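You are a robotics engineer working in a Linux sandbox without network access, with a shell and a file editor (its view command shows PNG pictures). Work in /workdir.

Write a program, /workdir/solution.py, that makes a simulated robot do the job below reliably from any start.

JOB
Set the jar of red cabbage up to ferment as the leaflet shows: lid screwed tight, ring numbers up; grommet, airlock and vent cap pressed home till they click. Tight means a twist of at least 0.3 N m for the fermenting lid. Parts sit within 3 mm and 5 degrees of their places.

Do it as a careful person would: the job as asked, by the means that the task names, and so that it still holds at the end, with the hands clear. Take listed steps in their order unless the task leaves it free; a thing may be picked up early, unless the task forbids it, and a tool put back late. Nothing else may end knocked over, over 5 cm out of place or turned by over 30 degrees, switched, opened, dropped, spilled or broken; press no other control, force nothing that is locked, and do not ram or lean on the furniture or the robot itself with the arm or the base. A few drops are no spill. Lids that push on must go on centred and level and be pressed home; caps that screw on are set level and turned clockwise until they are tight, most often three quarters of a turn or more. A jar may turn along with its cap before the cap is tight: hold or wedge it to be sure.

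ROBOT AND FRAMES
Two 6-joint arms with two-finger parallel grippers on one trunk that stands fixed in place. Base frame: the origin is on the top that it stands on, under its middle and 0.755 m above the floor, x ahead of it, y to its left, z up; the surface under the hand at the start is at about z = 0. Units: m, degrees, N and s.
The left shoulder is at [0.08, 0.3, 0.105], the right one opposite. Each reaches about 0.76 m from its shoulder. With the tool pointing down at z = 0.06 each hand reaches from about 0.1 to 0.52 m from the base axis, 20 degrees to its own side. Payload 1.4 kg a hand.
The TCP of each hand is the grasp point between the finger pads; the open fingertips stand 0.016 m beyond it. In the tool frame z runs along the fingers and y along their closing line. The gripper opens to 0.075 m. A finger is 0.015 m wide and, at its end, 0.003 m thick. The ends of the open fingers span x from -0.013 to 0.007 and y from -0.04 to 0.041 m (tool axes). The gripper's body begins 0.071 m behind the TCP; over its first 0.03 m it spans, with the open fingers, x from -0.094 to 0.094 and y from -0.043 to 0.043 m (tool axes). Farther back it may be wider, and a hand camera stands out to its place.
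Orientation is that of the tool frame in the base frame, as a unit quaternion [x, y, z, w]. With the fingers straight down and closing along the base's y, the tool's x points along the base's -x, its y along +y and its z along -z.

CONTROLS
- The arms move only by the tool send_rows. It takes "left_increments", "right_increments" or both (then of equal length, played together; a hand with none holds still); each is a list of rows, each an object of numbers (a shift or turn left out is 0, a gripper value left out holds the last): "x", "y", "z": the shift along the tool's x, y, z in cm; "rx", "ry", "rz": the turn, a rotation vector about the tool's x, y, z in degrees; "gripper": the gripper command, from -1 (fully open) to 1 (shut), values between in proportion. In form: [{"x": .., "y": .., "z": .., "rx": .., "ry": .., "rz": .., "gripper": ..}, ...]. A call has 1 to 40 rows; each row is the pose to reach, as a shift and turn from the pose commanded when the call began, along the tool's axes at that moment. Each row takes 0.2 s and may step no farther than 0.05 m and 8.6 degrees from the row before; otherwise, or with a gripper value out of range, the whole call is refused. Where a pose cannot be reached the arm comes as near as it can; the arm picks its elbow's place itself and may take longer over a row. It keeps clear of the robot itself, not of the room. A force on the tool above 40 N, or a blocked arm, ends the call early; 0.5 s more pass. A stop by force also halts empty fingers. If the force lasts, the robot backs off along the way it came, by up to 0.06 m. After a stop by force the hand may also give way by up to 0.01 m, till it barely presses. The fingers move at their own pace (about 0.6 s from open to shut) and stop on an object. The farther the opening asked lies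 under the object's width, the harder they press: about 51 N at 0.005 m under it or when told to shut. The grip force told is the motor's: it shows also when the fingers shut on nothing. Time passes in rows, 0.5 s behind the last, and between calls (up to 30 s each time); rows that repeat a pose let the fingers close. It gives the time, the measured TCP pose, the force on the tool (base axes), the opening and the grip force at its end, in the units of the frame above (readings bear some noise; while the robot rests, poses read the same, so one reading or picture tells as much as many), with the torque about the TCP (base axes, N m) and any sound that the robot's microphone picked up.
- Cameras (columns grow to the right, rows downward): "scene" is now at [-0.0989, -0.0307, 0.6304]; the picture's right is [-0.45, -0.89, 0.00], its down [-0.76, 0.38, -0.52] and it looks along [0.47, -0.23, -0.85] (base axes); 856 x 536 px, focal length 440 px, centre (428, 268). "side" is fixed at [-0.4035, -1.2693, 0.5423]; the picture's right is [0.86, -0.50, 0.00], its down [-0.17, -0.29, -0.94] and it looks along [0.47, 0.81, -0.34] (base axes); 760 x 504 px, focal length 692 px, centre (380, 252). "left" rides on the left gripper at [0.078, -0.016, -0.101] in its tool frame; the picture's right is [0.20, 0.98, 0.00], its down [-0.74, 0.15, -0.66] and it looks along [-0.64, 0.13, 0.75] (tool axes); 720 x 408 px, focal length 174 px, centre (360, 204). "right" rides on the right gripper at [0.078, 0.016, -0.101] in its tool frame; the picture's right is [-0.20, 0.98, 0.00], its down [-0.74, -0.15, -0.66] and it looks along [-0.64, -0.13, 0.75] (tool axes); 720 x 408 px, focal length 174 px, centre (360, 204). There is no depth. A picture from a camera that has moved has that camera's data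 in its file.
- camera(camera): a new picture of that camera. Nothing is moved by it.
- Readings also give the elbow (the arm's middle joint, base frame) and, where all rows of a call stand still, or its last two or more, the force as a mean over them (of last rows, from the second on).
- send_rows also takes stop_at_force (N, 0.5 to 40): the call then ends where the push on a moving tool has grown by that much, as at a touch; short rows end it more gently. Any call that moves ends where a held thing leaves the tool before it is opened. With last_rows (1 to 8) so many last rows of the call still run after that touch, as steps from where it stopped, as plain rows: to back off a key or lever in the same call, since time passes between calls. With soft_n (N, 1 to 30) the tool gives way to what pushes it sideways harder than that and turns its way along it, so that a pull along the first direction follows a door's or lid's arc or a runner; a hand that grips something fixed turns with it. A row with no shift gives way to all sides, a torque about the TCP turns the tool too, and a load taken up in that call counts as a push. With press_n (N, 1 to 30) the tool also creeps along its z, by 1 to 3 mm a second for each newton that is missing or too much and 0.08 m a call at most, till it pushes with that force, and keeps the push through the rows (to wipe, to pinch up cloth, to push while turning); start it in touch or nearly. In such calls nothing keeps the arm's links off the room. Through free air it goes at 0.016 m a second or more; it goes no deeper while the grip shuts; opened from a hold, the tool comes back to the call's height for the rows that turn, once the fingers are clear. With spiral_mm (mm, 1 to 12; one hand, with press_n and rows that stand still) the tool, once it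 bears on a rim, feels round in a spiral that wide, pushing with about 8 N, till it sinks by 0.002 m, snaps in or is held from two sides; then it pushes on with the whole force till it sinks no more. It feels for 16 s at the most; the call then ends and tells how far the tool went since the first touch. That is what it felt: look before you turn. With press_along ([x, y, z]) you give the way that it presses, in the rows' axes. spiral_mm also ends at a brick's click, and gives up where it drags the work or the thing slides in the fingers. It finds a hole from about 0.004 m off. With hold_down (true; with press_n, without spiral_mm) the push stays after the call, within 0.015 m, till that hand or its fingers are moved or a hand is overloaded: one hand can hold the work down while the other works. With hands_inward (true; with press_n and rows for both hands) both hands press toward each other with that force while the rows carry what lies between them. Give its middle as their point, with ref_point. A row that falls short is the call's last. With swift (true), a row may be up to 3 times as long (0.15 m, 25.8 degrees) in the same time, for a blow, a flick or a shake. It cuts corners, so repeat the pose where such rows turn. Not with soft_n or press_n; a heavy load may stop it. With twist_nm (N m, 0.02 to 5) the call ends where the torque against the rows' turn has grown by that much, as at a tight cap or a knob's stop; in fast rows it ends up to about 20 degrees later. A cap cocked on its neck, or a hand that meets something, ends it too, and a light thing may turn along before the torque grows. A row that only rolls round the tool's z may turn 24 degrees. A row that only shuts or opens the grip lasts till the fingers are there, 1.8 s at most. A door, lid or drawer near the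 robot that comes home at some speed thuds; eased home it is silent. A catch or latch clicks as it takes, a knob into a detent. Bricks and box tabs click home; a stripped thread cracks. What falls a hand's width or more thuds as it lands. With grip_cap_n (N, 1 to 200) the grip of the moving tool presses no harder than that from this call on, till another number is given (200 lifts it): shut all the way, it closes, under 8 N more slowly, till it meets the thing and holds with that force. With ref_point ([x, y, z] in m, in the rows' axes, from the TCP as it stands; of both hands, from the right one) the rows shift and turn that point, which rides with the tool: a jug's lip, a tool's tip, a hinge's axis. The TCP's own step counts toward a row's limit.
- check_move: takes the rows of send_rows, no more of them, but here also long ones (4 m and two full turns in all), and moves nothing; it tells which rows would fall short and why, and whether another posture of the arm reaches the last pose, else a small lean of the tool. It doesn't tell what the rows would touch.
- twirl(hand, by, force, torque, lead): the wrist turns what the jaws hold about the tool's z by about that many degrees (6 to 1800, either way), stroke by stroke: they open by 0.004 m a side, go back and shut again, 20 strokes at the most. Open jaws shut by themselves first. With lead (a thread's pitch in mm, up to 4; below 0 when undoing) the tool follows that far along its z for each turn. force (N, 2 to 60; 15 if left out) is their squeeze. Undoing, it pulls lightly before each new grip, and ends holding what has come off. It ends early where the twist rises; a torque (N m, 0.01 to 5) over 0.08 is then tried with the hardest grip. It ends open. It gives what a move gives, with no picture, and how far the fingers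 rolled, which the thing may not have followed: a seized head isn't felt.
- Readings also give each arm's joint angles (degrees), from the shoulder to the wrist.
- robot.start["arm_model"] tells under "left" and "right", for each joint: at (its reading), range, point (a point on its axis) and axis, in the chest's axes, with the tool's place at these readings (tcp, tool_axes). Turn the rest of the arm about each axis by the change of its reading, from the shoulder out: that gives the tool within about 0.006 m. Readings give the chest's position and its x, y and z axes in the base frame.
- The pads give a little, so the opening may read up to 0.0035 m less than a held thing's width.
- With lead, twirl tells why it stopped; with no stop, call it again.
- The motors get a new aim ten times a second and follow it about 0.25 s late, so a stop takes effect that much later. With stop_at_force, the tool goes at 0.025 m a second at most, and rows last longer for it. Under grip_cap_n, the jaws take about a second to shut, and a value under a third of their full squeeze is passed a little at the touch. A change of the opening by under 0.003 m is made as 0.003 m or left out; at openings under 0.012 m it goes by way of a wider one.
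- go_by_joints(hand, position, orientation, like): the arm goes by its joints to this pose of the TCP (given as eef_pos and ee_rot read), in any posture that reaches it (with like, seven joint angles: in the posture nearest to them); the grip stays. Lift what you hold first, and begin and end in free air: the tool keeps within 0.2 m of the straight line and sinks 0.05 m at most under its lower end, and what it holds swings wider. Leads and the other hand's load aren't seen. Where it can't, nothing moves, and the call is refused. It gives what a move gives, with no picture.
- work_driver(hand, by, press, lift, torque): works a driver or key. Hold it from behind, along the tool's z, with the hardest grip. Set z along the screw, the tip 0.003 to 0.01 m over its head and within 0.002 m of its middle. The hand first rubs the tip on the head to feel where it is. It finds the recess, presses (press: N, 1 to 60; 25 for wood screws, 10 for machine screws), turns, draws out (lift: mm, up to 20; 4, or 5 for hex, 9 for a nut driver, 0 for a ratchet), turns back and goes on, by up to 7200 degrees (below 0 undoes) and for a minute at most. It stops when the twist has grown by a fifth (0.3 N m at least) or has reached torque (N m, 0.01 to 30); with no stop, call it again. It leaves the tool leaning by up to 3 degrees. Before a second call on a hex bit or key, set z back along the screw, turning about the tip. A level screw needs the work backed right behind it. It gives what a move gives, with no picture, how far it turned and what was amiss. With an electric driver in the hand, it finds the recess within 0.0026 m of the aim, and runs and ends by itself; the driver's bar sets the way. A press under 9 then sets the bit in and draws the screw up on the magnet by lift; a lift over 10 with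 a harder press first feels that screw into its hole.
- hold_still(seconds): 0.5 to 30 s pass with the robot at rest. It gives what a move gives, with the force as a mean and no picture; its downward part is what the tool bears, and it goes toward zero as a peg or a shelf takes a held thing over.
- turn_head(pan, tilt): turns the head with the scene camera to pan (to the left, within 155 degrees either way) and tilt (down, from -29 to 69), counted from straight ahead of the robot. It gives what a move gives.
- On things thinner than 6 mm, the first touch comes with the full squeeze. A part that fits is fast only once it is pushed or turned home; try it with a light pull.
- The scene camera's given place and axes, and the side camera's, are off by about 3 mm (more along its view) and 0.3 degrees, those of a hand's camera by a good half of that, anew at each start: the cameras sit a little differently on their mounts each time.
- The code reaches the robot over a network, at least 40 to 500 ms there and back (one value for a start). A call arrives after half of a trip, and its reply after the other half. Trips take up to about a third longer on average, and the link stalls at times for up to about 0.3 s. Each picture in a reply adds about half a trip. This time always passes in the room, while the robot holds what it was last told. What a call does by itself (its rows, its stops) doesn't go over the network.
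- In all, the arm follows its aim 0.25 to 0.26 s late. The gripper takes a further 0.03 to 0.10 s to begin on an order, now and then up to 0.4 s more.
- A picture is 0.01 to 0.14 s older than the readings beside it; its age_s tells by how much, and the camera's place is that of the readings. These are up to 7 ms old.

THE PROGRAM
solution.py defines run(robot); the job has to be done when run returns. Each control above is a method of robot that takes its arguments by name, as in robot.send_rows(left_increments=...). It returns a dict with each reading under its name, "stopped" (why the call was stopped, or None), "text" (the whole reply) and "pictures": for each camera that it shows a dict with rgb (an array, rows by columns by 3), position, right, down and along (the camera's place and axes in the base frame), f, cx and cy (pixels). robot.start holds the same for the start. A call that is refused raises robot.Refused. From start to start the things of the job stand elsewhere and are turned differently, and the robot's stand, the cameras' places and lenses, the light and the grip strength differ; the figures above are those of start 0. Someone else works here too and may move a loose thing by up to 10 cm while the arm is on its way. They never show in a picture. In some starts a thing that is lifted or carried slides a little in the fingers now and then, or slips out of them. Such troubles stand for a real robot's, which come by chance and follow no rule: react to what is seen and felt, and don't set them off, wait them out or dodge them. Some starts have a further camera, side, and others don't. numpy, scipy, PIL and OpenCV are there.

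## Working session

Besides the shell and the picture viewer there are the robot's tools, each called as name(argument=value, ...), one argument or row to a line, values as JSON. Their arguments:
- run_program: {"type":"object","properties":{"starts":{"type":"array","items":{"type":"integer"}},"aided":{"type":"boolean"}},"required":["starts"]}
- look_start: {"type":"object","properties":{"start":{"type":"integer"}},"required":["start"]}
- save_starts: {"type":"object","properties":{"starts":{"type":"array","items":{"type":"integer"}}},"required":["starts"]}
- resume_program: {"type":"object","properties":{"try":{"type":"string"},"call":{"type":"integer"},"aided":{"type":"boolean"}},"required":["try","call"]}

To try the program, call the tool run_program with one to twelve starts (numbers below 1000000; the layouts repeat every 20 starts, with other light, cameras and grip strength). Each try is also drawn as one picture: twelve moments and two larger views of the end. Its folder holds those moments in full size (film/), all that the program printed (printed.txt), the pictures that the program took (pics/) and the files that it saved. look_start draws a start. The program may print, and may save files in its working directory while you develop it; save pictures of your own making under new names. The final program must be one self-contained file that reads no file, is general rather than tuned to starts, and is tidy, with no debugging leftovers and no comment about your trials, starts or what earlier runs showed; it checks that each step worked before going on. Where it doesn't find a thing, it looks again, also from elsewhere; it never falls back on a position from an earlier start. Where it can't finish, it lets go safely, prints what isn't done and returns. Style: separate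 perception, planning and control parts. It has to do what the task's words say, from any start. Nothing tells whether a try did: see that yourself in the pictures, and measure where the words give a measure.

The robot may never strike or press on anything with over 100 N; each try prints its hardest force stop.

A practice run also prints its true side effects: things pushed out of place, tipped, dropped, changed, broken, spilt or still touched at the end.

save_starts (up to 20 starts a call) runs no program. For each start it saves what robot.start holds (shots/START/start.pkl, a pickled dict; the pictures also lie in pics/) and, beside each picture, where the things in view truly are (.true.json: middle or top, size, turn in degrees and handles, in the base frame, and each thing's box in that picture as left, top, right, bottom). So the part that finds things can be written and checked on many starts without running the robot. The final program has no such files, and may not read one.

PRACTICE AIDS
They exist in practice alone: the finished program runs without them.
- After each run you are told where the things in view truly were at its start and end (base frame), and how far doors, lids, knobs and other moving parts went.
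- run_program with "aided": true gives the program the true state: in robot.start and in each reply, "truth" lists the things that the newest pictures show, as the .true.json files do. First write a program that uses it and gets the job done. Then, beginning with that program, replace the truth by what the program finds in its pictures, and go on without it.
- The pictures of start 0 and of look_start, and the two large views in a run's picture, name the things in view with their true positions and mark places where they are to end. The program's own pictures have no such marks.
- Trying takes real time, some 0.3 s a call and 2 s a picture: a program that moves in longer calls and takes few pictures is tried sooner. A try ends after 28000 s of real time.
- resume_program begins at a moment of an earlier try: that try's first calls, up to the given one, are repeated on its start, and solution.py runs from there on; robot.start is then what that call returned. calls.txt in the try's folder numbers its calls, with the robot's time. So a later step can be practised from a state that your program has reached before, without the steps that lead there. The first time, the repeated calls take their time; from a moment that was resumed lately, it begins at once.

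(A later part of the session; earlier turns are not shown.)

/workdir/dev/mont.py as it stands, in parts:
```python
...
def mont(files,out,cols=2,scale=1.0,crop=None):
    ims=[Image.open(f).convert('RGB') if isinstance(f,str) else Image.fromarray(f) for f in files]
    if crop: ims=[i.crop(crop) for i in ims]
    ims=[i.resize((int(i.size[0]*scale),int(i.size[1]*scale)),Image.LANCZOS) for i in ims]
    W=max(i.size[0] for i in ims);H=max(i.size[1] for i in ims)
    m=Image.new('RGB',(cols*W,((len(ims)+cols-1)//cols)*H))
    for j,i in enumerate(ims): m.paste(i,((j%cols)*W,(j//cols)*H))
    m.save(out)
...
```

View /workdir/v/a.png

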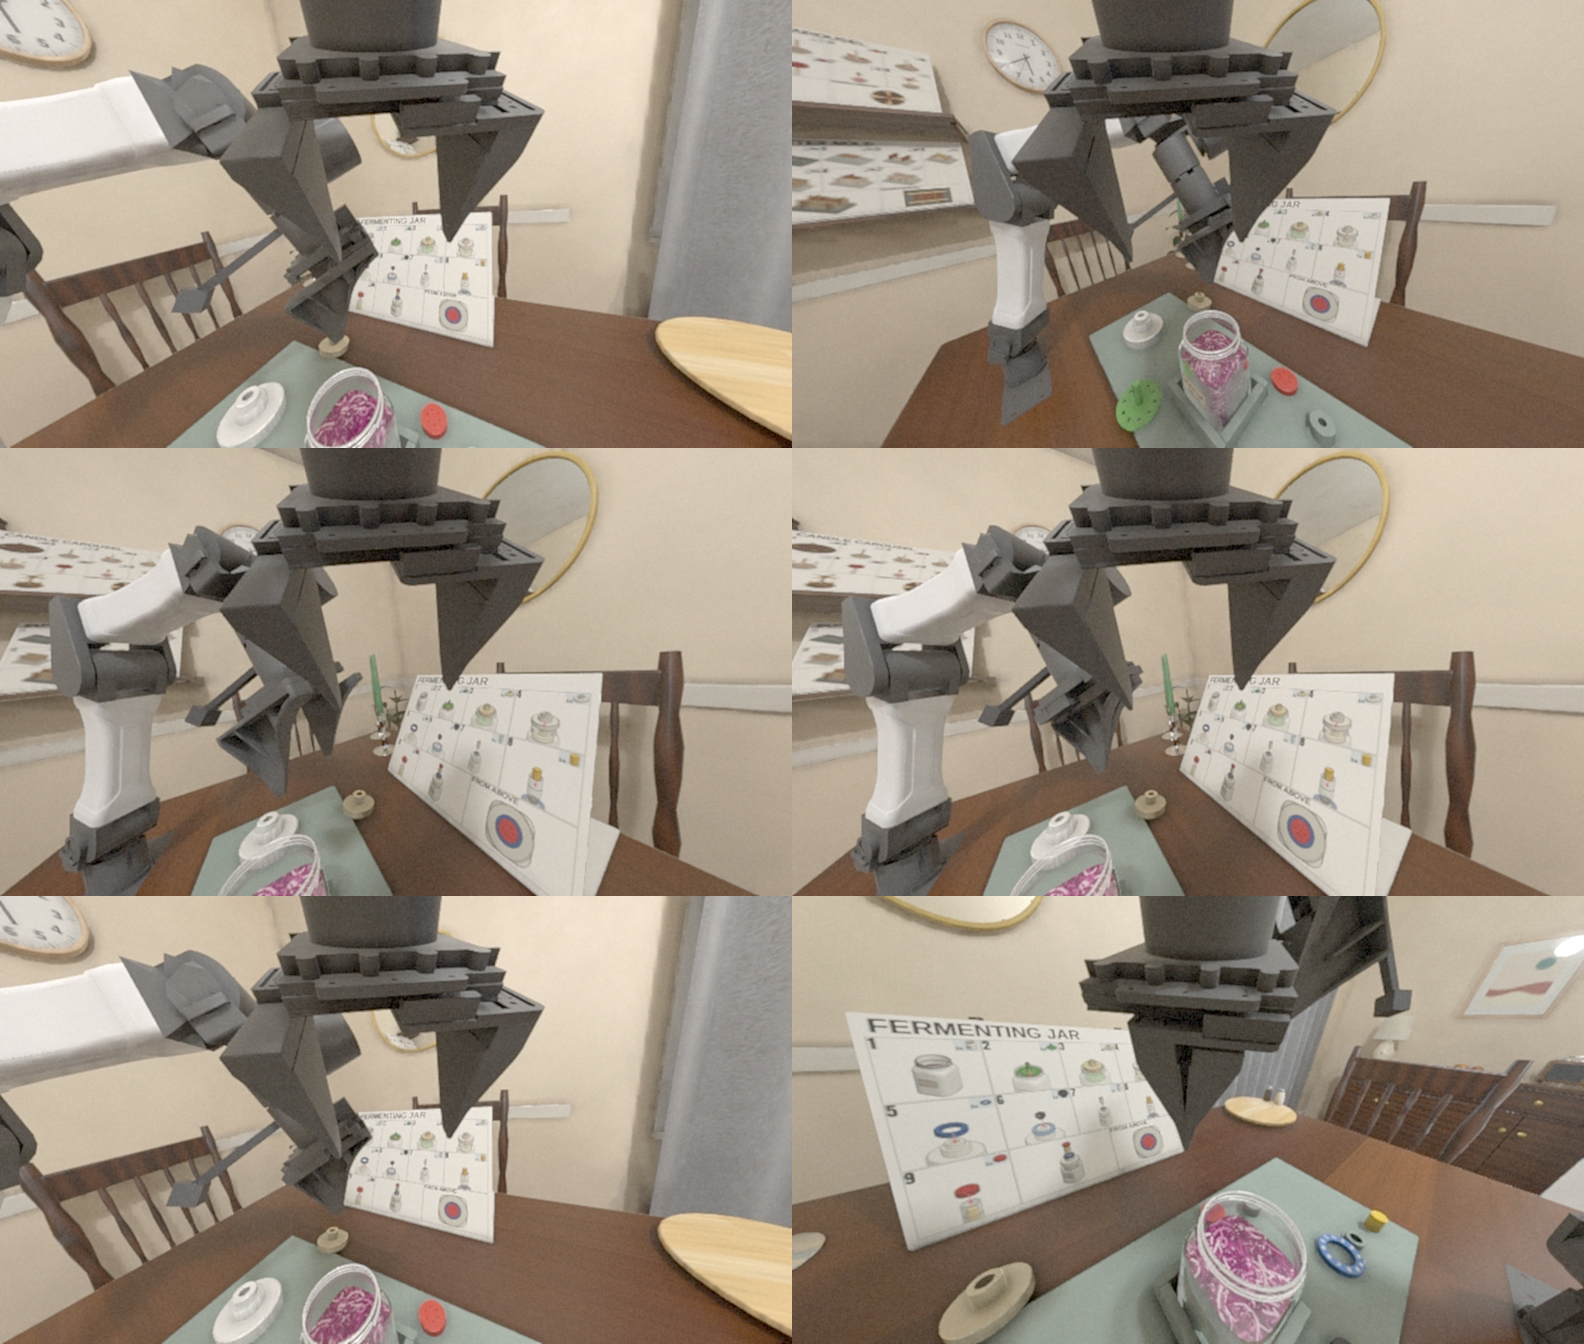

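```bash
cd /workdir; ls dev v runs; wc -l dev/*.py; cat dev/base0.py
```

```text
dev:
base0.py
cal1.pkl
cal1.py
cal2.py
e1.py
e2.py
e3.py
e4.py
mont.py
t1.py
t2.py
t3.py
vis0.py

runs:
002_start4
003_start4
004_start4
005_start1
005_start3
006_start13
007_start13
008_start9

v:
a.png
leaf.png
m0.png
m12.png
m16.png
m4.png
m8.png
   81 dev/base0.py
   87 dev/cal1.py
   33 dev/cal2.py
   25 dev/e1.py
   33 dev/e2.py
   25 dev/e3.py
   14 dev/e4.py
   12 dev/mont.py
   12 dev/t1.py
   10 dev/t2.py
   29 dev/t3.py
   81 dev/vis0.py
  442 total
import numpy as np, time, pickle
from scipy.spatial.transform import Rotation as Rot
np.set_printoptions(linewidth=200,precision=4,suppress=True)
DOWN=np.diag([-1.,1,-1])
def pose(p,R):
    T=np.eye(4);T[:3,:3]=R;T[:3,3]=p;return T
def rv(v):
    return Rot.from_rotvec(v).as_matrix()
def rz(d): return rv([0,0,np.radians(d)])
def ry(d): return rv([0,np.radians(d),0])
class Kin:
    def __init__(s,m,chest):
        k=[0,1,3,4,5,6]
        s.at=np.radians(np.array(m['at'])[k]); s.P=np.array(m['point'])[k]+chest; s.A=np.array(m['axis'])[k]; s.A/=np.linalg.norm(s.A,axis=1)[:,None]
        s.lim=np.radians(np.array(m['range'])[k]); s.T0=pose(np.array(m['tcp'])+chest,Rot.from_matrix(np.array(m['tool_axes']).T).as_matrix())
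    def fk(s,q,jac=False):
        T=np.eye(4);P=[];A=[]
        for i in range(6):
            P.append(T[:3,:3]@s.P[i]+T[:3,3]);A.append(T[:3,:3]@s.A[i])
            R=rv(s.A[i]*(q[i]-s.at[i])); T=T@pose(s.P[i]-R@s.P[i],R)
        T=T@s.T0
        if jac:
            P=np.array(P);A=np.array(A)
            return T,np.r_[np.cross(A,T[:3,3]-P).T,A.T]
        return T
    def ik(s,G,q0=None):
        q=(s.at if q0 is None else q0).copy()
        for it in range(60):
            T,J=s.fk(q,True)
            e=np.r_[G[:3,3]-T[:3,3],Rot.from_matrix(G[:3,:3]@T[:3,:3].T).as_rotvec()]
            if np.abs(e).max()<1e-5: break
            d=np.linalg.solve(J.T@J+1e-4*np.eye(6),J.T@e); d*=min(1,0.4/np.abs(d).max())
            q=np.clip(q+d,s.lim[:,0],s.lim[:,1])
        return q if np.abs(e).max()<1e-3 else None
class Bot:
    def __init__(s,robot):
        s.r=robot; s.last=robot.start; s.log=[]
        s.kin={h:Kin(robot.start['arm_model'][h],np.array([0,0,.105])) for h in ('left','right')}
        s.cmd={h:s.T(h) for h in s.kin}
        s.truth={t['name']:t for t in robot.start.get('truth',[])}
    def T(s,h): return pose(s.last[h+'_eef_pos'],Rot.from_quat(s.last[h+'_ee_rot']).as_matrix())
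    def q(s,h): return np.radians(np.array(s.last[h+'_joint angles'])[[0,1,3,4,5,6]])
    def note(s,r):
        if 'clock' in r: s.last=r
        for t in r.get('truth',[]): s.truth[t['name']]=t
        if r['stopped']: print('STOPPED',r['stopped'])
        for k in r:
            if 'reach' in k or 'sound' in k or 'heard' in k: print(k,r[k])
    def rows(s,h,Ts,grip=None,**kw):
        inv=np.linalg.inv(s.cmd[h]); rows=[]
        for T in Ts:
            D=inv@T; v=np.degrees(Rot.from_matrix(D[:3,:3]).as_rotvec()); p=D[:3,3]*100
            row=dict(x=p[0],y=p[1],z=p[2],rx=v[0],ry=v[1],rz=v[2]); row={k:float(x) for k,x in row.items()}
            if grip is not None: row['gripper']=grip
            rows.append(row)
        r=s.r.send_rows(**{h+'_increments':rows},**kw); s.note(r)
        short=any('reach' in k for k in r)
        s.cmd[h]=Ts[-1] if not (r['stopped'] or short) else s.T(h)
        return r
    def goj(s,h,G,**kw):
        k=s.kin[h]; q0=k.ik(s.cmd[h],s.q(h)); q0=s.q(h) if q0 is None else q0; q1=k.ik(G,q0)
        if q1 is None: print('no ik',G); return None
        for n in range(1,41):
            Ts=[k.fk(q0+(q1-q0)*u) for u in np.linspace(0,1,n+1)]
            if all(np.linalg.norm(a[:3,3]-b[:3,3])<0.035 and Rot.from_matrix(a[:3,:3].T@b[:3,:3]).magnitude()<np.radians(7) for a,b in zip(Ts,Ts[1:])): break
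        return s.rows(h,Ts[1:-1]+[G],**kw)
    def gol(s,h,G,step=0.02,hold=0,**kw):
        A=s.cmd[h]; w=Rot.from_matrix(G[:3,:3]@A[:3,:3].T).as_rotvec()
        n=int(max(np.linalg.norm(G[:3,3]-A[:3,3])/step,np.linalg.norm(w)/np.radians(7)))+1
        return s.rows(h,[pose(A[:3,3]+(G[:3,3]-A[:3,3])*u,rv(w*u)@A[:3,:3]) for u in np.linspace(0,1,n+1)[1:]]+[G]*hold,**kw)
    def tool(s,h,p,lean=0,roll=0,yaw=0):
        sh=s.kin[h].P[0]; az=np.degrees(np.arctan2(p[1]-sh[1],p[0]-sh[0]))+yaw
        return pose(p,rz(az)@ry(-lean)@DOWN@rz(roll))
    def pic(s,c,tag=''):
        r=s.r.camera(camera=c); s.note(r); p=r['pictures'][c]
        s.log.append(dict(tag=tag,cam=c,pic=p,last={k:v for k,v in s.last.items() if k not in('pictures','text')},truth=dict(s.truth),cmd={h:s.cmd[h].copy() for h in s.cmd}))
        return p
    def save(s): pickle.dump(s.log,open('log.pkl','wb'))
    def err(s,h):
        T=s.T(h);C=s.cmd[h]
        return np.round((T[:3,3]-C[:3,3])*1000,1),np.round(np.degrees(Rot.from_matrix(T[:3,:3]@C[:3,:3].T).as_rotvec()),1)
```

```bash
cd /workdir; cat dev/vis0.py; cat dev/cal1.py; cat dev/mont.py
```

```text
import numpy as np, cv2, pickle
from scipy.spatial.transform import Rotation as Rot
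np.set_printoptions(linewidth=200,precision=4,suppress=True)
def pose(p,R):
    T=np.eye(4);T[:3,:3]=R;T[:3,3]=p;return T
def rv(v): return cv2.Rodrigues(np.asarray(v,float))[0]
class View:
    def __init__(s,pic):
        s.rgb=pic['rgb'].astype(np.float32); s.f=pic['f']; s.c=np.array([pic['cx'],pic['cy']])-0.5
        s.T=pose(pic['position'],Rot.from_matrix(np.c_[pic['right'],pic['down'],pic['along']]).as_matrix()); s.T0=s.T.copy()
        b=cv2.GaussianBlur(s.rgb,(0,0),0.8)+4
        s.gr=np.log(b[...,1]/b[...,0]); s.h,s.w=s.gr.shape
    def cam(s,X): return (X-s.T[:3,3])@s.T[:3,:3]
    def proj(s,X):
        c=s.cam(X); return c[...,:2]/np.maximum(c[...,2:],1e-3)*s.f+s.c
    def ray(s,uv):
        uv=np.asarray(uv,float); d=np.concatenate([(uv-s.c)/s.f,np.ones(uv.shape[:-1]+(1,))],-1); return d@s.T[:3,:3].T
    def onz(s,uv,z):
        d=s.ray(uv); return s.T[:3,3]+d*((z-s.T[2,3])/d[...,2:])
    def samp(s,im,uv):
        return cv2.remap(im,uv[...,0].astype(np.float32),uv[...,1].astype(np.float32),cv2.INTER_LINEAR,borderMode=cv2.BORDER_REPLICATE)
def board_pts(v,c,hx=0.12,hy=0.31,bev=0.002):
    X=[];Tn=[];O=[]
    for o,t,h,l in (((1,0,0),(0,1,0),hx,hy),((-1,0,0),(0,1,0),hx,hy),((0,1,0),(1,0,0),hy,hx),((0,-1,0),(1,0,0),hy,hx)):
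        o=np.array(o,float);t=np.array(t,float)
        u=np.arange(-l+0.008,l-0.007,0.005)
        base=np.array([c[0],c[1],0])+o*(h-bev)
        out=(v.T[:3,3]-base)@o>0
        base[2]=bev if out else 0.012-bev
        d=v.T[:3,3]-base; n=np.cross(d,t); n/=np.linalg.norm(n); n*=np.sign(n@o)
        X.append(base+bev*n+u[:,None]*t);Tn.append(np.tile(t,(len(u),1)));O.append(np.tile(n,(len(u),1)))
    return np.concatenate(X),np.concatenate(Tn),np.concatenate(O)
def normals(v,X,Tn,O):
    uv=v.proj(X); t=v.proj(X+Tn*1e-4)-uv; t/=np.linalg.norm(t,axis=1)[:,None]+1e-12
    n=np.c_[t[:,1],-t[:,0]]; n*=np.sign(((v.proj(X+O*1e-4)-uv)*n).sum(1))[:,None]
    return uv,t,n
def jac_cam(v,X,n):
    c=v.cam(X); g=np.c_[n*v.f/c[:,2:],-(n*c[:,:2]).sum(1)*v.f/c[:,2]**2]@v.T[:3,:3].T
    return np.c_[-g,-np.cross(X-v.T[:3,3],g)]
def fit_board(v,c,ranges=(40,30,15,8,4,3,3),sp=0.01,sr=0.08,**kw):
    P=np.diag([1/sp**2]*3+[1/sr**2]*3)
    for R in ranges:
        X,Tn,O=board_pts(v,c,**kw); uv,t,n=normals(v,X,Tn,O)
        ok=(v.cam(X)[:,2]>0.02)&(uv>3).all(1)&(uv[:,0]<v.w-4)&(uv[:,1]<v.h-4)
        X,uv,t,n=X[ok],uv[ok],t[ok],n[ok]
        W=6 if R>4 else 3
        k=np.arange(-R-W,R+W+1)
        pr=sum(v.samp(v.gr,uv[:,None]+k[None,:,None]*n[:,None]+j*t[:,None]) for j in(-1,0,1))/3
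        pr=np.clip(pr,-0.35,0.05)
        ker=np.r_[np.ones(W),0,-np.ones(W)]/W
        sc=cv2.filter2D(pr,-1,ker[None])[:,W:-W]
        i=sc.argmax(1); good=(sc.max(1)>0.15)&(i>0)&(i<2*R); d=(i-R).astype(float)
        if R<=4:
            kk=np.arange(-3,3.01,0.25)
            pc=sum(v.samp(v.rgb,uv[:,None]+(d[:,None]+kk)[:,:,None]*n[:,None]+j*t[:,None]) for j in(-1,0,1))/3
            a=pc[:,:4].mean(1);b=pc[:,-4:].mean(1); e=a-b
            al=np.clip(((pc-b[:,None])*e[:,None]).sum(2)/((e*e).sum(1)[:,None]+1e-6),-.2,1.2)
            g=al[:,:-4]-al[:,4:]; j=np.clip(g.argmax(1),2,g.shape[1]-3); r=np.arange(len(j))
            den=g[r,j-2]-2*g[r,j]+g[r,j+2]
            d=d+kk[j+2]+0.25*np.clip((g[r,j-2]-g[r,j+2])/np.minimum(den,-1e-6),-2,2)
        X,n,tgt=X[good],n[good],(uv+d[:,None]*n)[good]
        for it in range(6):
            r=((tgt-v.proj(X))*n).sum(1); J=jac_cam(v,X,n)
            s=max(0.4,R/5 if R>4 else 0.4)*(2 if it<2 else 1)
            w=1/(1+(r/s)**2)/s**2/4
            e=np.r_[v.T0[:3,3]-v.T[:3,3],Rot.from_matrix(v.T0[:3,:3]@v.T[:3,:3].T).as_rotvec()]
            H=J.T@(J*w[:,None])+P
            dx=np.linalg.solve(H,J.T@(w*r)+P@e)
            v.T=pose(v.T[:3,3]+dx[:3],rv(dx[3:])@v.T[:3,:3])
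    v.cov=np.linalg.inv(H); v.dbg=(tgt,r)
    return len(r),np.median(np.abs(r))
def overlay(v,curves,scale=2,crop=None,pts=None):
    im=cv2.resize(v.rgb.astype(np.uint8),None,fx=scale,fy=scale,interpolation=cv2.INTER_CUBIC)
    for X,col in curves:
        ok=v.cam(X)[:,2]>0.01
        for p in (v.proj(X[ok])+0.5)*scale-0.5:
            if np.abs(p).max()<1e4: cv2.circle(im,(int(round(p[0]*16)),int(round(p[1]*16))),8,col,-1,cv2.LINE_AA,4)
    if pts is not None:
        for p in (pts+0.5)*scale-0.5: cv2.circle(im,(int(round(p[0]*16)),int(round(p[1]*16))),12,(255,255,0),-1,cv2.LINE_AA,4)
    if crop is not None: im=im[max(0,int(crop[1]*scale)):int(crop[3]*scale),max(0,int(crop[0]*scale)):int(crop[2]*scale)]
    return im
import sys; sys.path.insert(0,'dev')
from vis0 import *
from base0 import Kin
from mont import mont
import json
par=dict(bn=0.0005,bz=0.010,bf=0.002,bfz=0.002,lx0=0.264,lz0=0.004,lx1=0.417,lz1=0.265,ly0=-0.14,ly1=0.28,hh=0.056,hz=0.037,s1x=0.05,s1y=-0.12,s1z=0.032,s1r=0.005,s2x=-0.07,s2y=-0.2,s2z=0.022,s2r=0.0075)
def line(a,b,o,n): 
    a=np.array(a,float);b=np.array(b,float);u=np.linspace(0.03,0.97,n)[:,None]
    return a+(b-a)*u,np.tile((b-a)/np.linalg.norm(b-a),(n,1)),np.tile(np.array(o,float),(n,1))
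def edges(p,cam):
    E=[];G=[]
    for o,t,h,l in (((1,0,0),(0,1,0),.12,.31),((-1,0,0),(0,1,0),.12,.31),((0,1,0),(1,0,0),.31,.12),((0,-1,0),(1,0,0),.31,.12)):
        o=np.array(o,float);t=np.array(t,float)
        if cam@o>h: b=o*(h-p['bn'])+[0,0,p['bz']]; n=o-[0,0,1.]; g='bn'
        else:
            b=o*(h-p['bf'])+[0,0,.012-p['bfz']]; n=np.cross(cam-b,t); n/=np.linalg.norm(n); n*=np.sign(n@o); b=b+0.002*n; g='bf'
        E.append(line(b-t*l,b+t*l,n,int(l*200)));G+=[g]*int(l*200)
        b=o*p['hh']+[0,0,p['hz']]
        E.append(line(b-t*.052,b+t*.052,o-[0,0,1.],16));G+=['h' if cam@o>0.07 else 'x']*16
    A=[p['lx0'],p['ly0'],p['lz0']];B=[p['lx0'],p['ly1'],p['lz0']];C=[p['lx1'],p['ly1'],p['lz1']];D=[p['lx1'],p['ly0'],p['lz1']]
    for a,b,o,g in((A,B,(-.5,0,-.87),'lb'),(B,C,(0,1,0),'ll'),(C,D,(.5,0,.87),'lt'),(D,A,(0,-1,0),'lr')):
        E.append(line(a,b,o,30));G+=[g]*30
    a=np.linspace(0,2*np.pi,12,endpoint=False); O=np.c_[np.cos(a),np.sin(a),0*a]
    for k in('s1','s2'):
        E.append((np.array([p[k+'x'],p[k+'y'],p[k+'z']])+O*p[k+'r'],np.c_[-np.sin(a),np.cos(a),0*a],-O));G+=[k]*12
    return [np.concatenate(x) for x in zip(*E)]+[np.array(G)]
def search(v,uv,t,n,R):
    k=np.arange(-R-1,R+1.01,0.5)
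    pr=sum(v.samp(v.lum,uv[:,None]+k[None,:,None]*n[:,None]+j*t[:,None]) for j in(-1,0,1))/3
    g=pr[:,:-2]-pr[:,2:]; kk=k[1:-1]
    sc=g*np.exp(-0.5*(kk/R)**2); j=sc[:,1:-1].argmax(1)+1; r=np.arange(len(j))
    den=g[r,j-1]-2*g[r,j]+g[r,j+1]
    d=kk[j]+0.25*np.clip((g[r,j-1]-g[r,j+1])/np.minimum(den,-1e-6),-2,2)
    return d,(g[r,j]>0.05*pr[r,j])&(g[r,j]>3)&(den<0)
def hidden(v,X):
    d=v.T[:3,3]-X; bad=np.zeros(len(X),bool)
    for u in np.linspace(0.02,1,50):
        P=X+d*u-v.o; bad|=(np.abs(P[:,:2]).max(1)<0.046)&(P[:,2]<0.14)
    if v.name in('left','right'):
        m=np.zeros((408,720),np.uint8); poly=np.array([(312,162),(196,250),(230,350),(270,408),(410,408),(502,310),(412,178),(395,185),(395,275),(308,290)])
        if v.name=='right': poly[:,0]=719-poly[:,0]
        cv2.fillPoly(m,[poly],1); bad|=v.samp(m,v.proj(X)[None])[0]>0
    return bad
def measure(v,p,R):
    X,Tn,O,G=edges(p,v.T[:3,3]-v.o); X=X+v.o; uv,t,n=normals(v,X,Tn,O)
    ok=(v.cam(X)[:,2]>0.02)&(uv>4).all(1)&(uv[:,0]<v.w-5)&(uv[:,1]<v.h-5)&(G!='x')&~hidden(v,X)
    d,good=search(v,np.clip(uv,-50,2000),t,n,R); ok&=good
    v.m=(np.where(ok)[0],(uv+d[:,None]*n)[ok],n[ok],G[ok]); v.camref=v.T[:3,3]-v.o
def resid(v,p):
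    i,tgt,n,G=v.m; X=edges(p,v.camref)[0][i]+v.o
    return ((tgt-v.proj(X))*n).sum(1),X
def camprior(v):
    sp,sr=(0.003,0.005) if v.name in('scene','side') else (0.005,0.05)
    return np.diag([1/sp**2]*3+[1/sr**2]*3),np.r_[v.T0[:3,3]-v.T[:3,3],Rot.from_matrix(v.T0[:3,:3]@v.T[:3,:3].T).as_rotvec()]
def step(V,p,s,free):
    keys=list(p) if free else []; S=np.eye(len(keys))/0.003**2; gs=np.zeros(len(keys)); keep=[]
    for v in V:
        r,X=resid(v,p); J=jac_cam(v,X,v.m[2]); w=1/(1+(r/s)**2)**2/0.5**2
        P,e=camprior(v); H=J.T@(J*w[:,None])+P; g=J.T@(w*r)+P@e; v.cov=np.linalg.inv(H); v.r=r
        Jp=np.array([(r-resid(v,{**p,k:p[k]+1e-5})[0])/1e-5 for k in keys]).T.reshape(len(r),len(keys))
        B=J.T@(Jp*w[:,None]); S+=Jp.T@(Jp*w[:,None])-B.T@v.cov@B; gs+=Jp.T@(w*r)-B.T@v.cov@g; keep.append((g,B))
    dp=np.linalg.solve(S,gs) if free else gs
    for k,d in zip(keys,dp): p[k]+=d
    for v,(g,B) in zip(V,keep):
        dx=v.cov@(g-B@dp); v.T=pose(v.T[:3,3]+dx[:3],rv(dx[3:])@v.T[:3,:3])
def mk(pic,name,c):
    v=View(pic); v.name=name; v.o=np.array([c[0],c[1],0]); v.lum=v.rgb[...,1]*.6+v.rgb[...,2]*.4
    if name!='scene': fit_board(v,c,ranges=(30,15,8),sp=0.002)
    return v
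if __name__=='__main__':
    V=[]
    for run in('005_start1','005_start3'):
        for e in pickle.load(open(f'runs/{run}/log.pkl','rb')):
            v=mk(e['pic'],e['cam'],e['truth']['fermenting board']['centre']); v.run=run; v.e={k:x for k,x in e.items() if k!='pic'}; V.append(v)
    for s in range(20):
        d=pickle.load(open(f'shots/{s}/start.pkl','rb')); c=[t for t in json.load(open(f'shots/{s}/pics/000_scene.true.json'))['things'] if t['name']=='fermenting board'][0]['centre']
        v=mk(d['pictures']['scene'],'scene',c); v.run=str(s); V.append(v)
    for R,s,free in((7,3,0),(5,2,0),(4,1.5,0),(3,1,1),(3,1,1),(2,.7,1),(2,.5,1),(2,.5,1)):
        for v in V: measure(v,par,R)
        step(V,par,s,0);step(V,par,s,0);step(V,par,s,free)
        print(R,np.median(np.abs(np.concatenate([v.r for v in V]))))
    print({k:round(x*1000,2) for k,x in par.items()})
    r=np.concatenate([v.r for v in V]);G=np.concatenate([v.m[3] for v in V])
    for g in np.unique(G): print(g,(G==g).sum(),np.round(np.percentile(r[G==g],[10,25,50,75,90]),2))
    pickle.dump([dict(run=v.run,name=v.name,T=v.T,T0=v.T0,cov=v.cov,e=getattr(v,'e',None),q=np.mean(np.abs(v.r)<0.5)) for v in V],open('dev/cal1.pkl','wb'))
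    for v in V[-20:-12]: print(v.run,np.round((v.T[:3,3]-v.T0[:3,3])*1000,1),np.round(np.degrees(Rot.from_matrix(v.T[:3,:3]@v.T0[:3,:3].T).as_rotvec()),2))
    mont([overlay(v,[(edges(par,v.camref)[0]+v.o,(255,0,0))],1,pts=v.m[1][np.abs(v.r)<0.5]) for v in (V[0],V[29],V[42],V[75])],'v/a.png',2)
import sys
from PIL import Image
def mont(files,out,cols=2,scale=1.0,crop=None):
    ims=[Image.open(f).convert('RGB') if isinstance(f,str) else Image.fromarray(f) for f in files]
    if crop: ims=[i.crop(crop) for i in ims]
    ims=[i.resize((int(i.size[0]*scale),int(i.size[1]*scale)),Image.LANCZOS) for i in ims]
    W=max(i.size[0] for i in ims);H=max(i.size[1] for i in ims)
    m=Image.new('RGB',(cols*W,((len(ims)+cols-1)//cols)*H))
    for j,i in enumerate(ims): m.paste(i,((j%cols)*W,(j//cols)*H))
    m.save(out)
if __name__=='__main__':
    mont(sys.argv[4:],sys.argv[1],int(sys.argv[2]),float(sys.argv[3]))
```

View /workdir/start0/pics/000_scene.png

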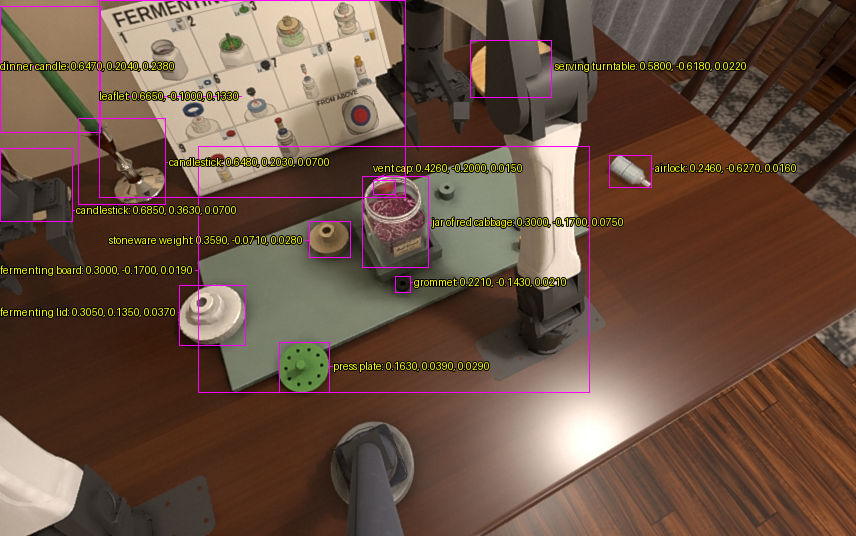

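View /workdir/v/leaf.png

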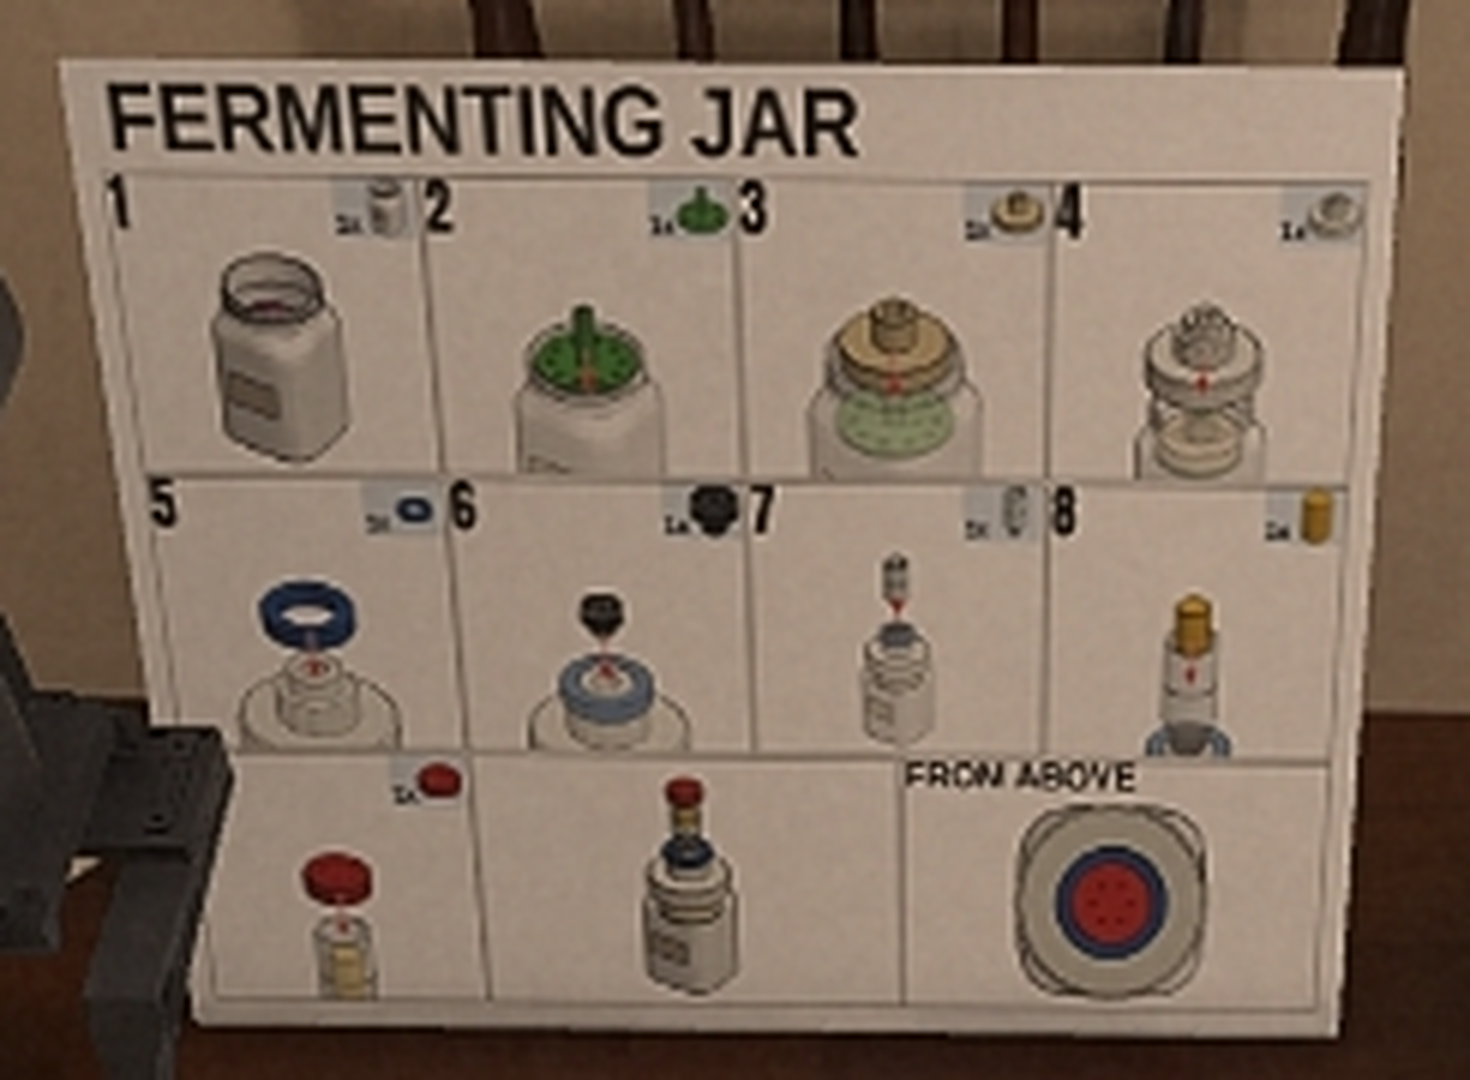

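```bash
cd /workdir; cat dev/cal2.py; cat dev/e4.py; cat shots/0/pics/000_scene.true.json | head -c 3000; ls runs/008_start9 runs/008_start9/film
```

```text
import sys; sys.path.insert(0,'dev')
from vis0 import *
from base0 import Kin
D=pickle.load(open('dev/cal1.pkl','rb'))
st=pickle.load(open('shots/1/start.pkl','rb'))
def skew(a): return np.array([[0,-a[2],a[1]],[a[2],0,-a[0]],[-a[1],a[0],0]])
for run in('005_start1','005_start3'):
  for h in('right','left'):
    k=Kin(st['arm_model'][h],np.array([0,0,.105]))
    rows=[]
    for d in D:
        if d['run']!=run or d['name']!=h or d['q']<0.75 or np.sqrt(np.diag(d['cov']))[:3].max()>0.002: continue
        l=d['e']['last']; q=np.radians(np.array(l[h+'_joint angles'])[[0,1,3,4,5,6]])
        Tm=pose(l[h+'_eef_pos'],Rot.from_quat(l[h+'_ee_rot']).as_matrix())
        T,J=k.fk(q,True); c=d['T0'][:3,3]
        Jc=J.copy(); Jc[:3]+=np.cross(J[3:].T,c-T[:3,3]).T
        y=np.r_[d['T'][:3,3]-c-[0,0,.0017],Rot.from_matrix(d['T'][:3,:3]@d['T0'][:3,:3].T).as_rotvec()]
        g=-J[2]  # gravity torque of unit weight at tcp
        R=d['T0'][:3,:3]; M=np.zeros((6,6));M[:3,:3]=R;M[3:,3:]=R
        B=np.eye(6);B[:3,3:]=-skew(c-k.P[0]); g=(g,B,q-k.at)
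        mount=np.linalg.inv(Tm)@d['T0']
        rows.append((y,Jc,M,g,d['cov'],q,d['e']['tag'],np.linalg.norm(T[:3,3]-Tm[:3,3])))
    print(run,h,len(rows),'fk mismatch',np.round(max(r[7] for r in rows)*1000,2),np.round(mount[:3,3],4),np.round(Rot.from_matrix(mount[:3,:3]).as_quat(),5))
    for model in((0,1,0,0),(0,1,1,0),(1,1,1,0),(0,0,0,1),(1,1,1,1)):
        A=[np.c_[Jc,M,Jc*g[0]*model[0],g[1][:,:3]*model[1],g[1][:,3:]*model[2],Jc*g[2]*model[3]] for y,Jc,M,g,*_ in rows]
        P=np.diag(1/np.r_[[.05]*6,[.0015]*3,[.003]*3,[.1]*6,[.01]*3,[.02]*3,[.03]*6]**2)
        H=P.copy();b=np.zeros(30)
        for a,r in zip(A,rows):
            W=np.linalg.inv(r[4]+r[1]@r[1].T*0.002**2); H+=a.T@W@a;b+=a.T@W@r[0]
        x=np.linalg.solve(H,b); res=np.array([r[0]-a@x for a,r in zip(A,rows)])
        print(' ',model,'off',np.round(np.degrees(x[:6]),2),'mount',np.round(x[6:9]*1000,1),np.round(np.degrees(x[9:12]),2),'comp',np.round(np.degrees(x[12:18]),1)*1 if model[0] else '','base',np.round(x[18:21]*1000,1),np.round(np.degrees(x[21:24]),2),'gain',np.round(x[24:]*100,1) if model[3] else '','rms',np.round(res[:,:3].std(0)*1000,2),np.round(np.degrees(res[:,3:].std(0)),2))
    if run=='005_start3' and h=='right':
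      for r,e in list(zip(rows,res))[10:]: print('     ',r[6],np.round(np.degrees(r[5])),np.round(np.degrees(np.linalg.solve(r[1],e)),2),np.round(e[:3]*1000,1))
def run(robot):
    b=Bot(robot)
    P=np.array([0.34,0.0,0.23])
    b.goj('left',b.tool('left',np.array([0.39,0.3,0.17]),20)); b.goj('right',b.tool('right',np.array([0.39,-0.3,0.17]),20))
    b.goj('left',b.tool('left',np.array([0.33,0.15,0.23]),30)); b.goj('right',b.tool('right',np.array([0.3,-0.2,0.25]),30))
    b.goj('left',b.tool('left',P,30)); b.pic('left','L')
    for p,lean,yaw in (([0.30,-0.12,0.33],35,0),([0.22,-0.11,0.31],35,10),([0.40,-0.13,0.3],45,40)):
        b.goj('right',b.tool('right',np.array(p),lean,0,yaw)); b.pic('right','R')
    b.gol('left',b.cmd['left'].copy(),hold=5,grip=1); b.pic('left','Lshut'); b.pic('right','Rshut')
    b.goj('right',b.tool('right',np.array([0.30,-0.12,0.33]),35)); b.pic('right','Rshut')
    for g in (0.5,0,-0.5):
        b.gol('left',b.cmd['left'].copy(),hold=4,grip=g); print(g,b.last['left_grip_width'],b.last['left_eef_pos']); b.pic('left','Lg')
    b.pic('scene')
    b.save()
{"time_s": 0.0, "things": [{"name": "press plate", "centre": [0.163, 0.039, 0.029], "size": [0.07, 0.07, 0.042], "yaw": 141.0, "tilt": 15, "foot_top_z": [-0.004, 0.063], "box": [279, 342, 329, 392]}, {"name": "stoneware weight", "centre": [0.359, -0.071, 0.028], "size": [0.066, 0.066, 0.031], "yaw": 69.0, "tilt": 0, "foot_top_z": [0.012, 0.043], "box": [309, 221, 350, 257]}, {"name": "day counter ring", "centre": [0.288, -0.486, 0.015], "size": [0.052, 0.052, 0.01], "yaw": 140.0, "tilt": 24, "foot_top_z": [-0.005, 0.035]}, {"name": "airlock float", "centre": [0.201, -0.357, 0.026], "size": [0.02, 0.02, 0.028], "yaw": -103.0, "tilt": 0, "foot_top_z": [0.012, 0.04]}, {"name": "fermenting lid", "centre":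 [0.305, 0.135, 0.037], "size": [0.091, 0.089, 0.049], "yaw": -39.0, "tilt": 0, "foot_top_z": [0.012, 0.061], "box": [179, 285, 245, 345]}, {"name": "grommet", "centre": [0.221, -0.143, 0.021], "size": [0.024, 0.023, 0.017], "yaw": 6.0, "tilt": 0, "foot_top_z": [0.012, 0.029], "box": [395, 276, 410, 292]}, {"name": "airlock", "centre": [0.246, -0.627, 0.016], "size": [0.032, 0.032, 0.077], "yaw": -76.0, "tilt": 90, "foot_top_z": [-0.003, 0.036], "box": [609, 155, 651, 187]}, {"name": "vent cap", "centre": [0.426, -0.2, 0.015], "size": [0.04, 0.04, 0.011], "yaw": -26.0, "tilt": 31, "foot_top_z": [-0.003, 0.033], "box": [373, 180, 395, 194]}, {"name": "jar of red cabbage", "centre": [0.3, -0.17, 0.075], "size": [0.088, 0.088, 0.125], "yaw": -90.0, "tilt": 0, "foot_top_z": [0.012, 0.137], "box": [362, 176, 428, 267]}, {"name": "fermenting board", "centre": [0.3, -0.17, 0.019], "size": [0.62, 0.24, 0.038], "yaw": -90.0, "tilt": 0, "foot_top_z": [0.0, 0.038], "box": [198, 146, 589, 392]}, {"name": "candlestick", "centre": [0.648, 0.203, 0.07], "size": [0.09, 0.09, 0.14], "yaw": -88.0, "tilt": 0, "foot_top_z": [0.0, 0.14], "box": [78, 118, 165, 204]}, {"name": "dinner candle", "centre": [0.647, 0.204, 0.238], "size": [0.241, 0.021, 0.022], "yaw": 97.0, "tilt": 92, "foot_top_z": [0.117, 0.359], "box": [0, 6, 100, 132]}, {"name": "candlestick", "centre": [0.685, 0.363, 0.07], "size": [0.09, 0.09, 0.14], "yaw": -95.0, "tilt": 0, "foot_top_z": [0.0, 0.14], "box": [0, 148, 72, 221]}, {"name": "dinner candle", "centre": [0.684, 0.365, 0.238], "size": [0.241, 0.021, 0.022], "yaw": 89.0, "tilt": 92, "foot_top_z": [0.117, 0.359]}, {"name": "leaflet", "centre": [0.665, -0.1, 0.133], "size": [0.42, 0.193, 0.265], "yaw": -90.0, "tilt": 0, "foot_top_z": [0.0, 0.265], "box": [99, 0, 405, 197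]}, {"name": "serving turntable", "centre": [0.58, -0.618, 0.022], "moves": "turns", "axis": [0.0, 0.0, 1.0], "pivot": [0.58, -0.618, 0.016], "now": -0.0, "shut_open": [0.0, 360.0], "box": [470, 40, 551, 97]}]}runs/008_start9:
calls.txt
film
film.png
log.pkl
pics
printed.txt
solution.py

runs/008_start9/film:
00_0s.png
01_6s.png
02_6s.png
03_11s.png
04_11s.png
05_17s.png
06_17s.png
07_22s.png
08_22s.png
09_25s.png
10_25s.png
11_25s.png
```

```bash
cd /workdir; python3 -c "
import pickle,sys
sys.path.insert(0,'dev')
from mont import mont
L=pickle.load(open('runs/008_start9/log.pkl','rb'))
mont([L[i]['pic']['rgb'] for i in (0,4,8,3)],'v/a.png',2)
L=pickle.load(open('runs/004_start4/log.pkl','rb'))
print([(i,e['tag'],e['cam']) for i,e in enumerate(L)])
"
```

```text
[(0, 'fermenting lid', 'left'), (1, 'fermenting lid', 'left'), (2, 'press plate', 'left'), (3, 'stoneware weight', 'left'), (4, 'jar25', 'left'), (5, 'jar10', 'left'), (6, '', 'scene'), (7, '', 'side'), (8, 'vent cap', 'right'), (9, 'day counter ring', 'right'), (10, 'grommet', 'right'), (11, 'grommet', 'right'), (12, 'airlock float', 'right')]
```

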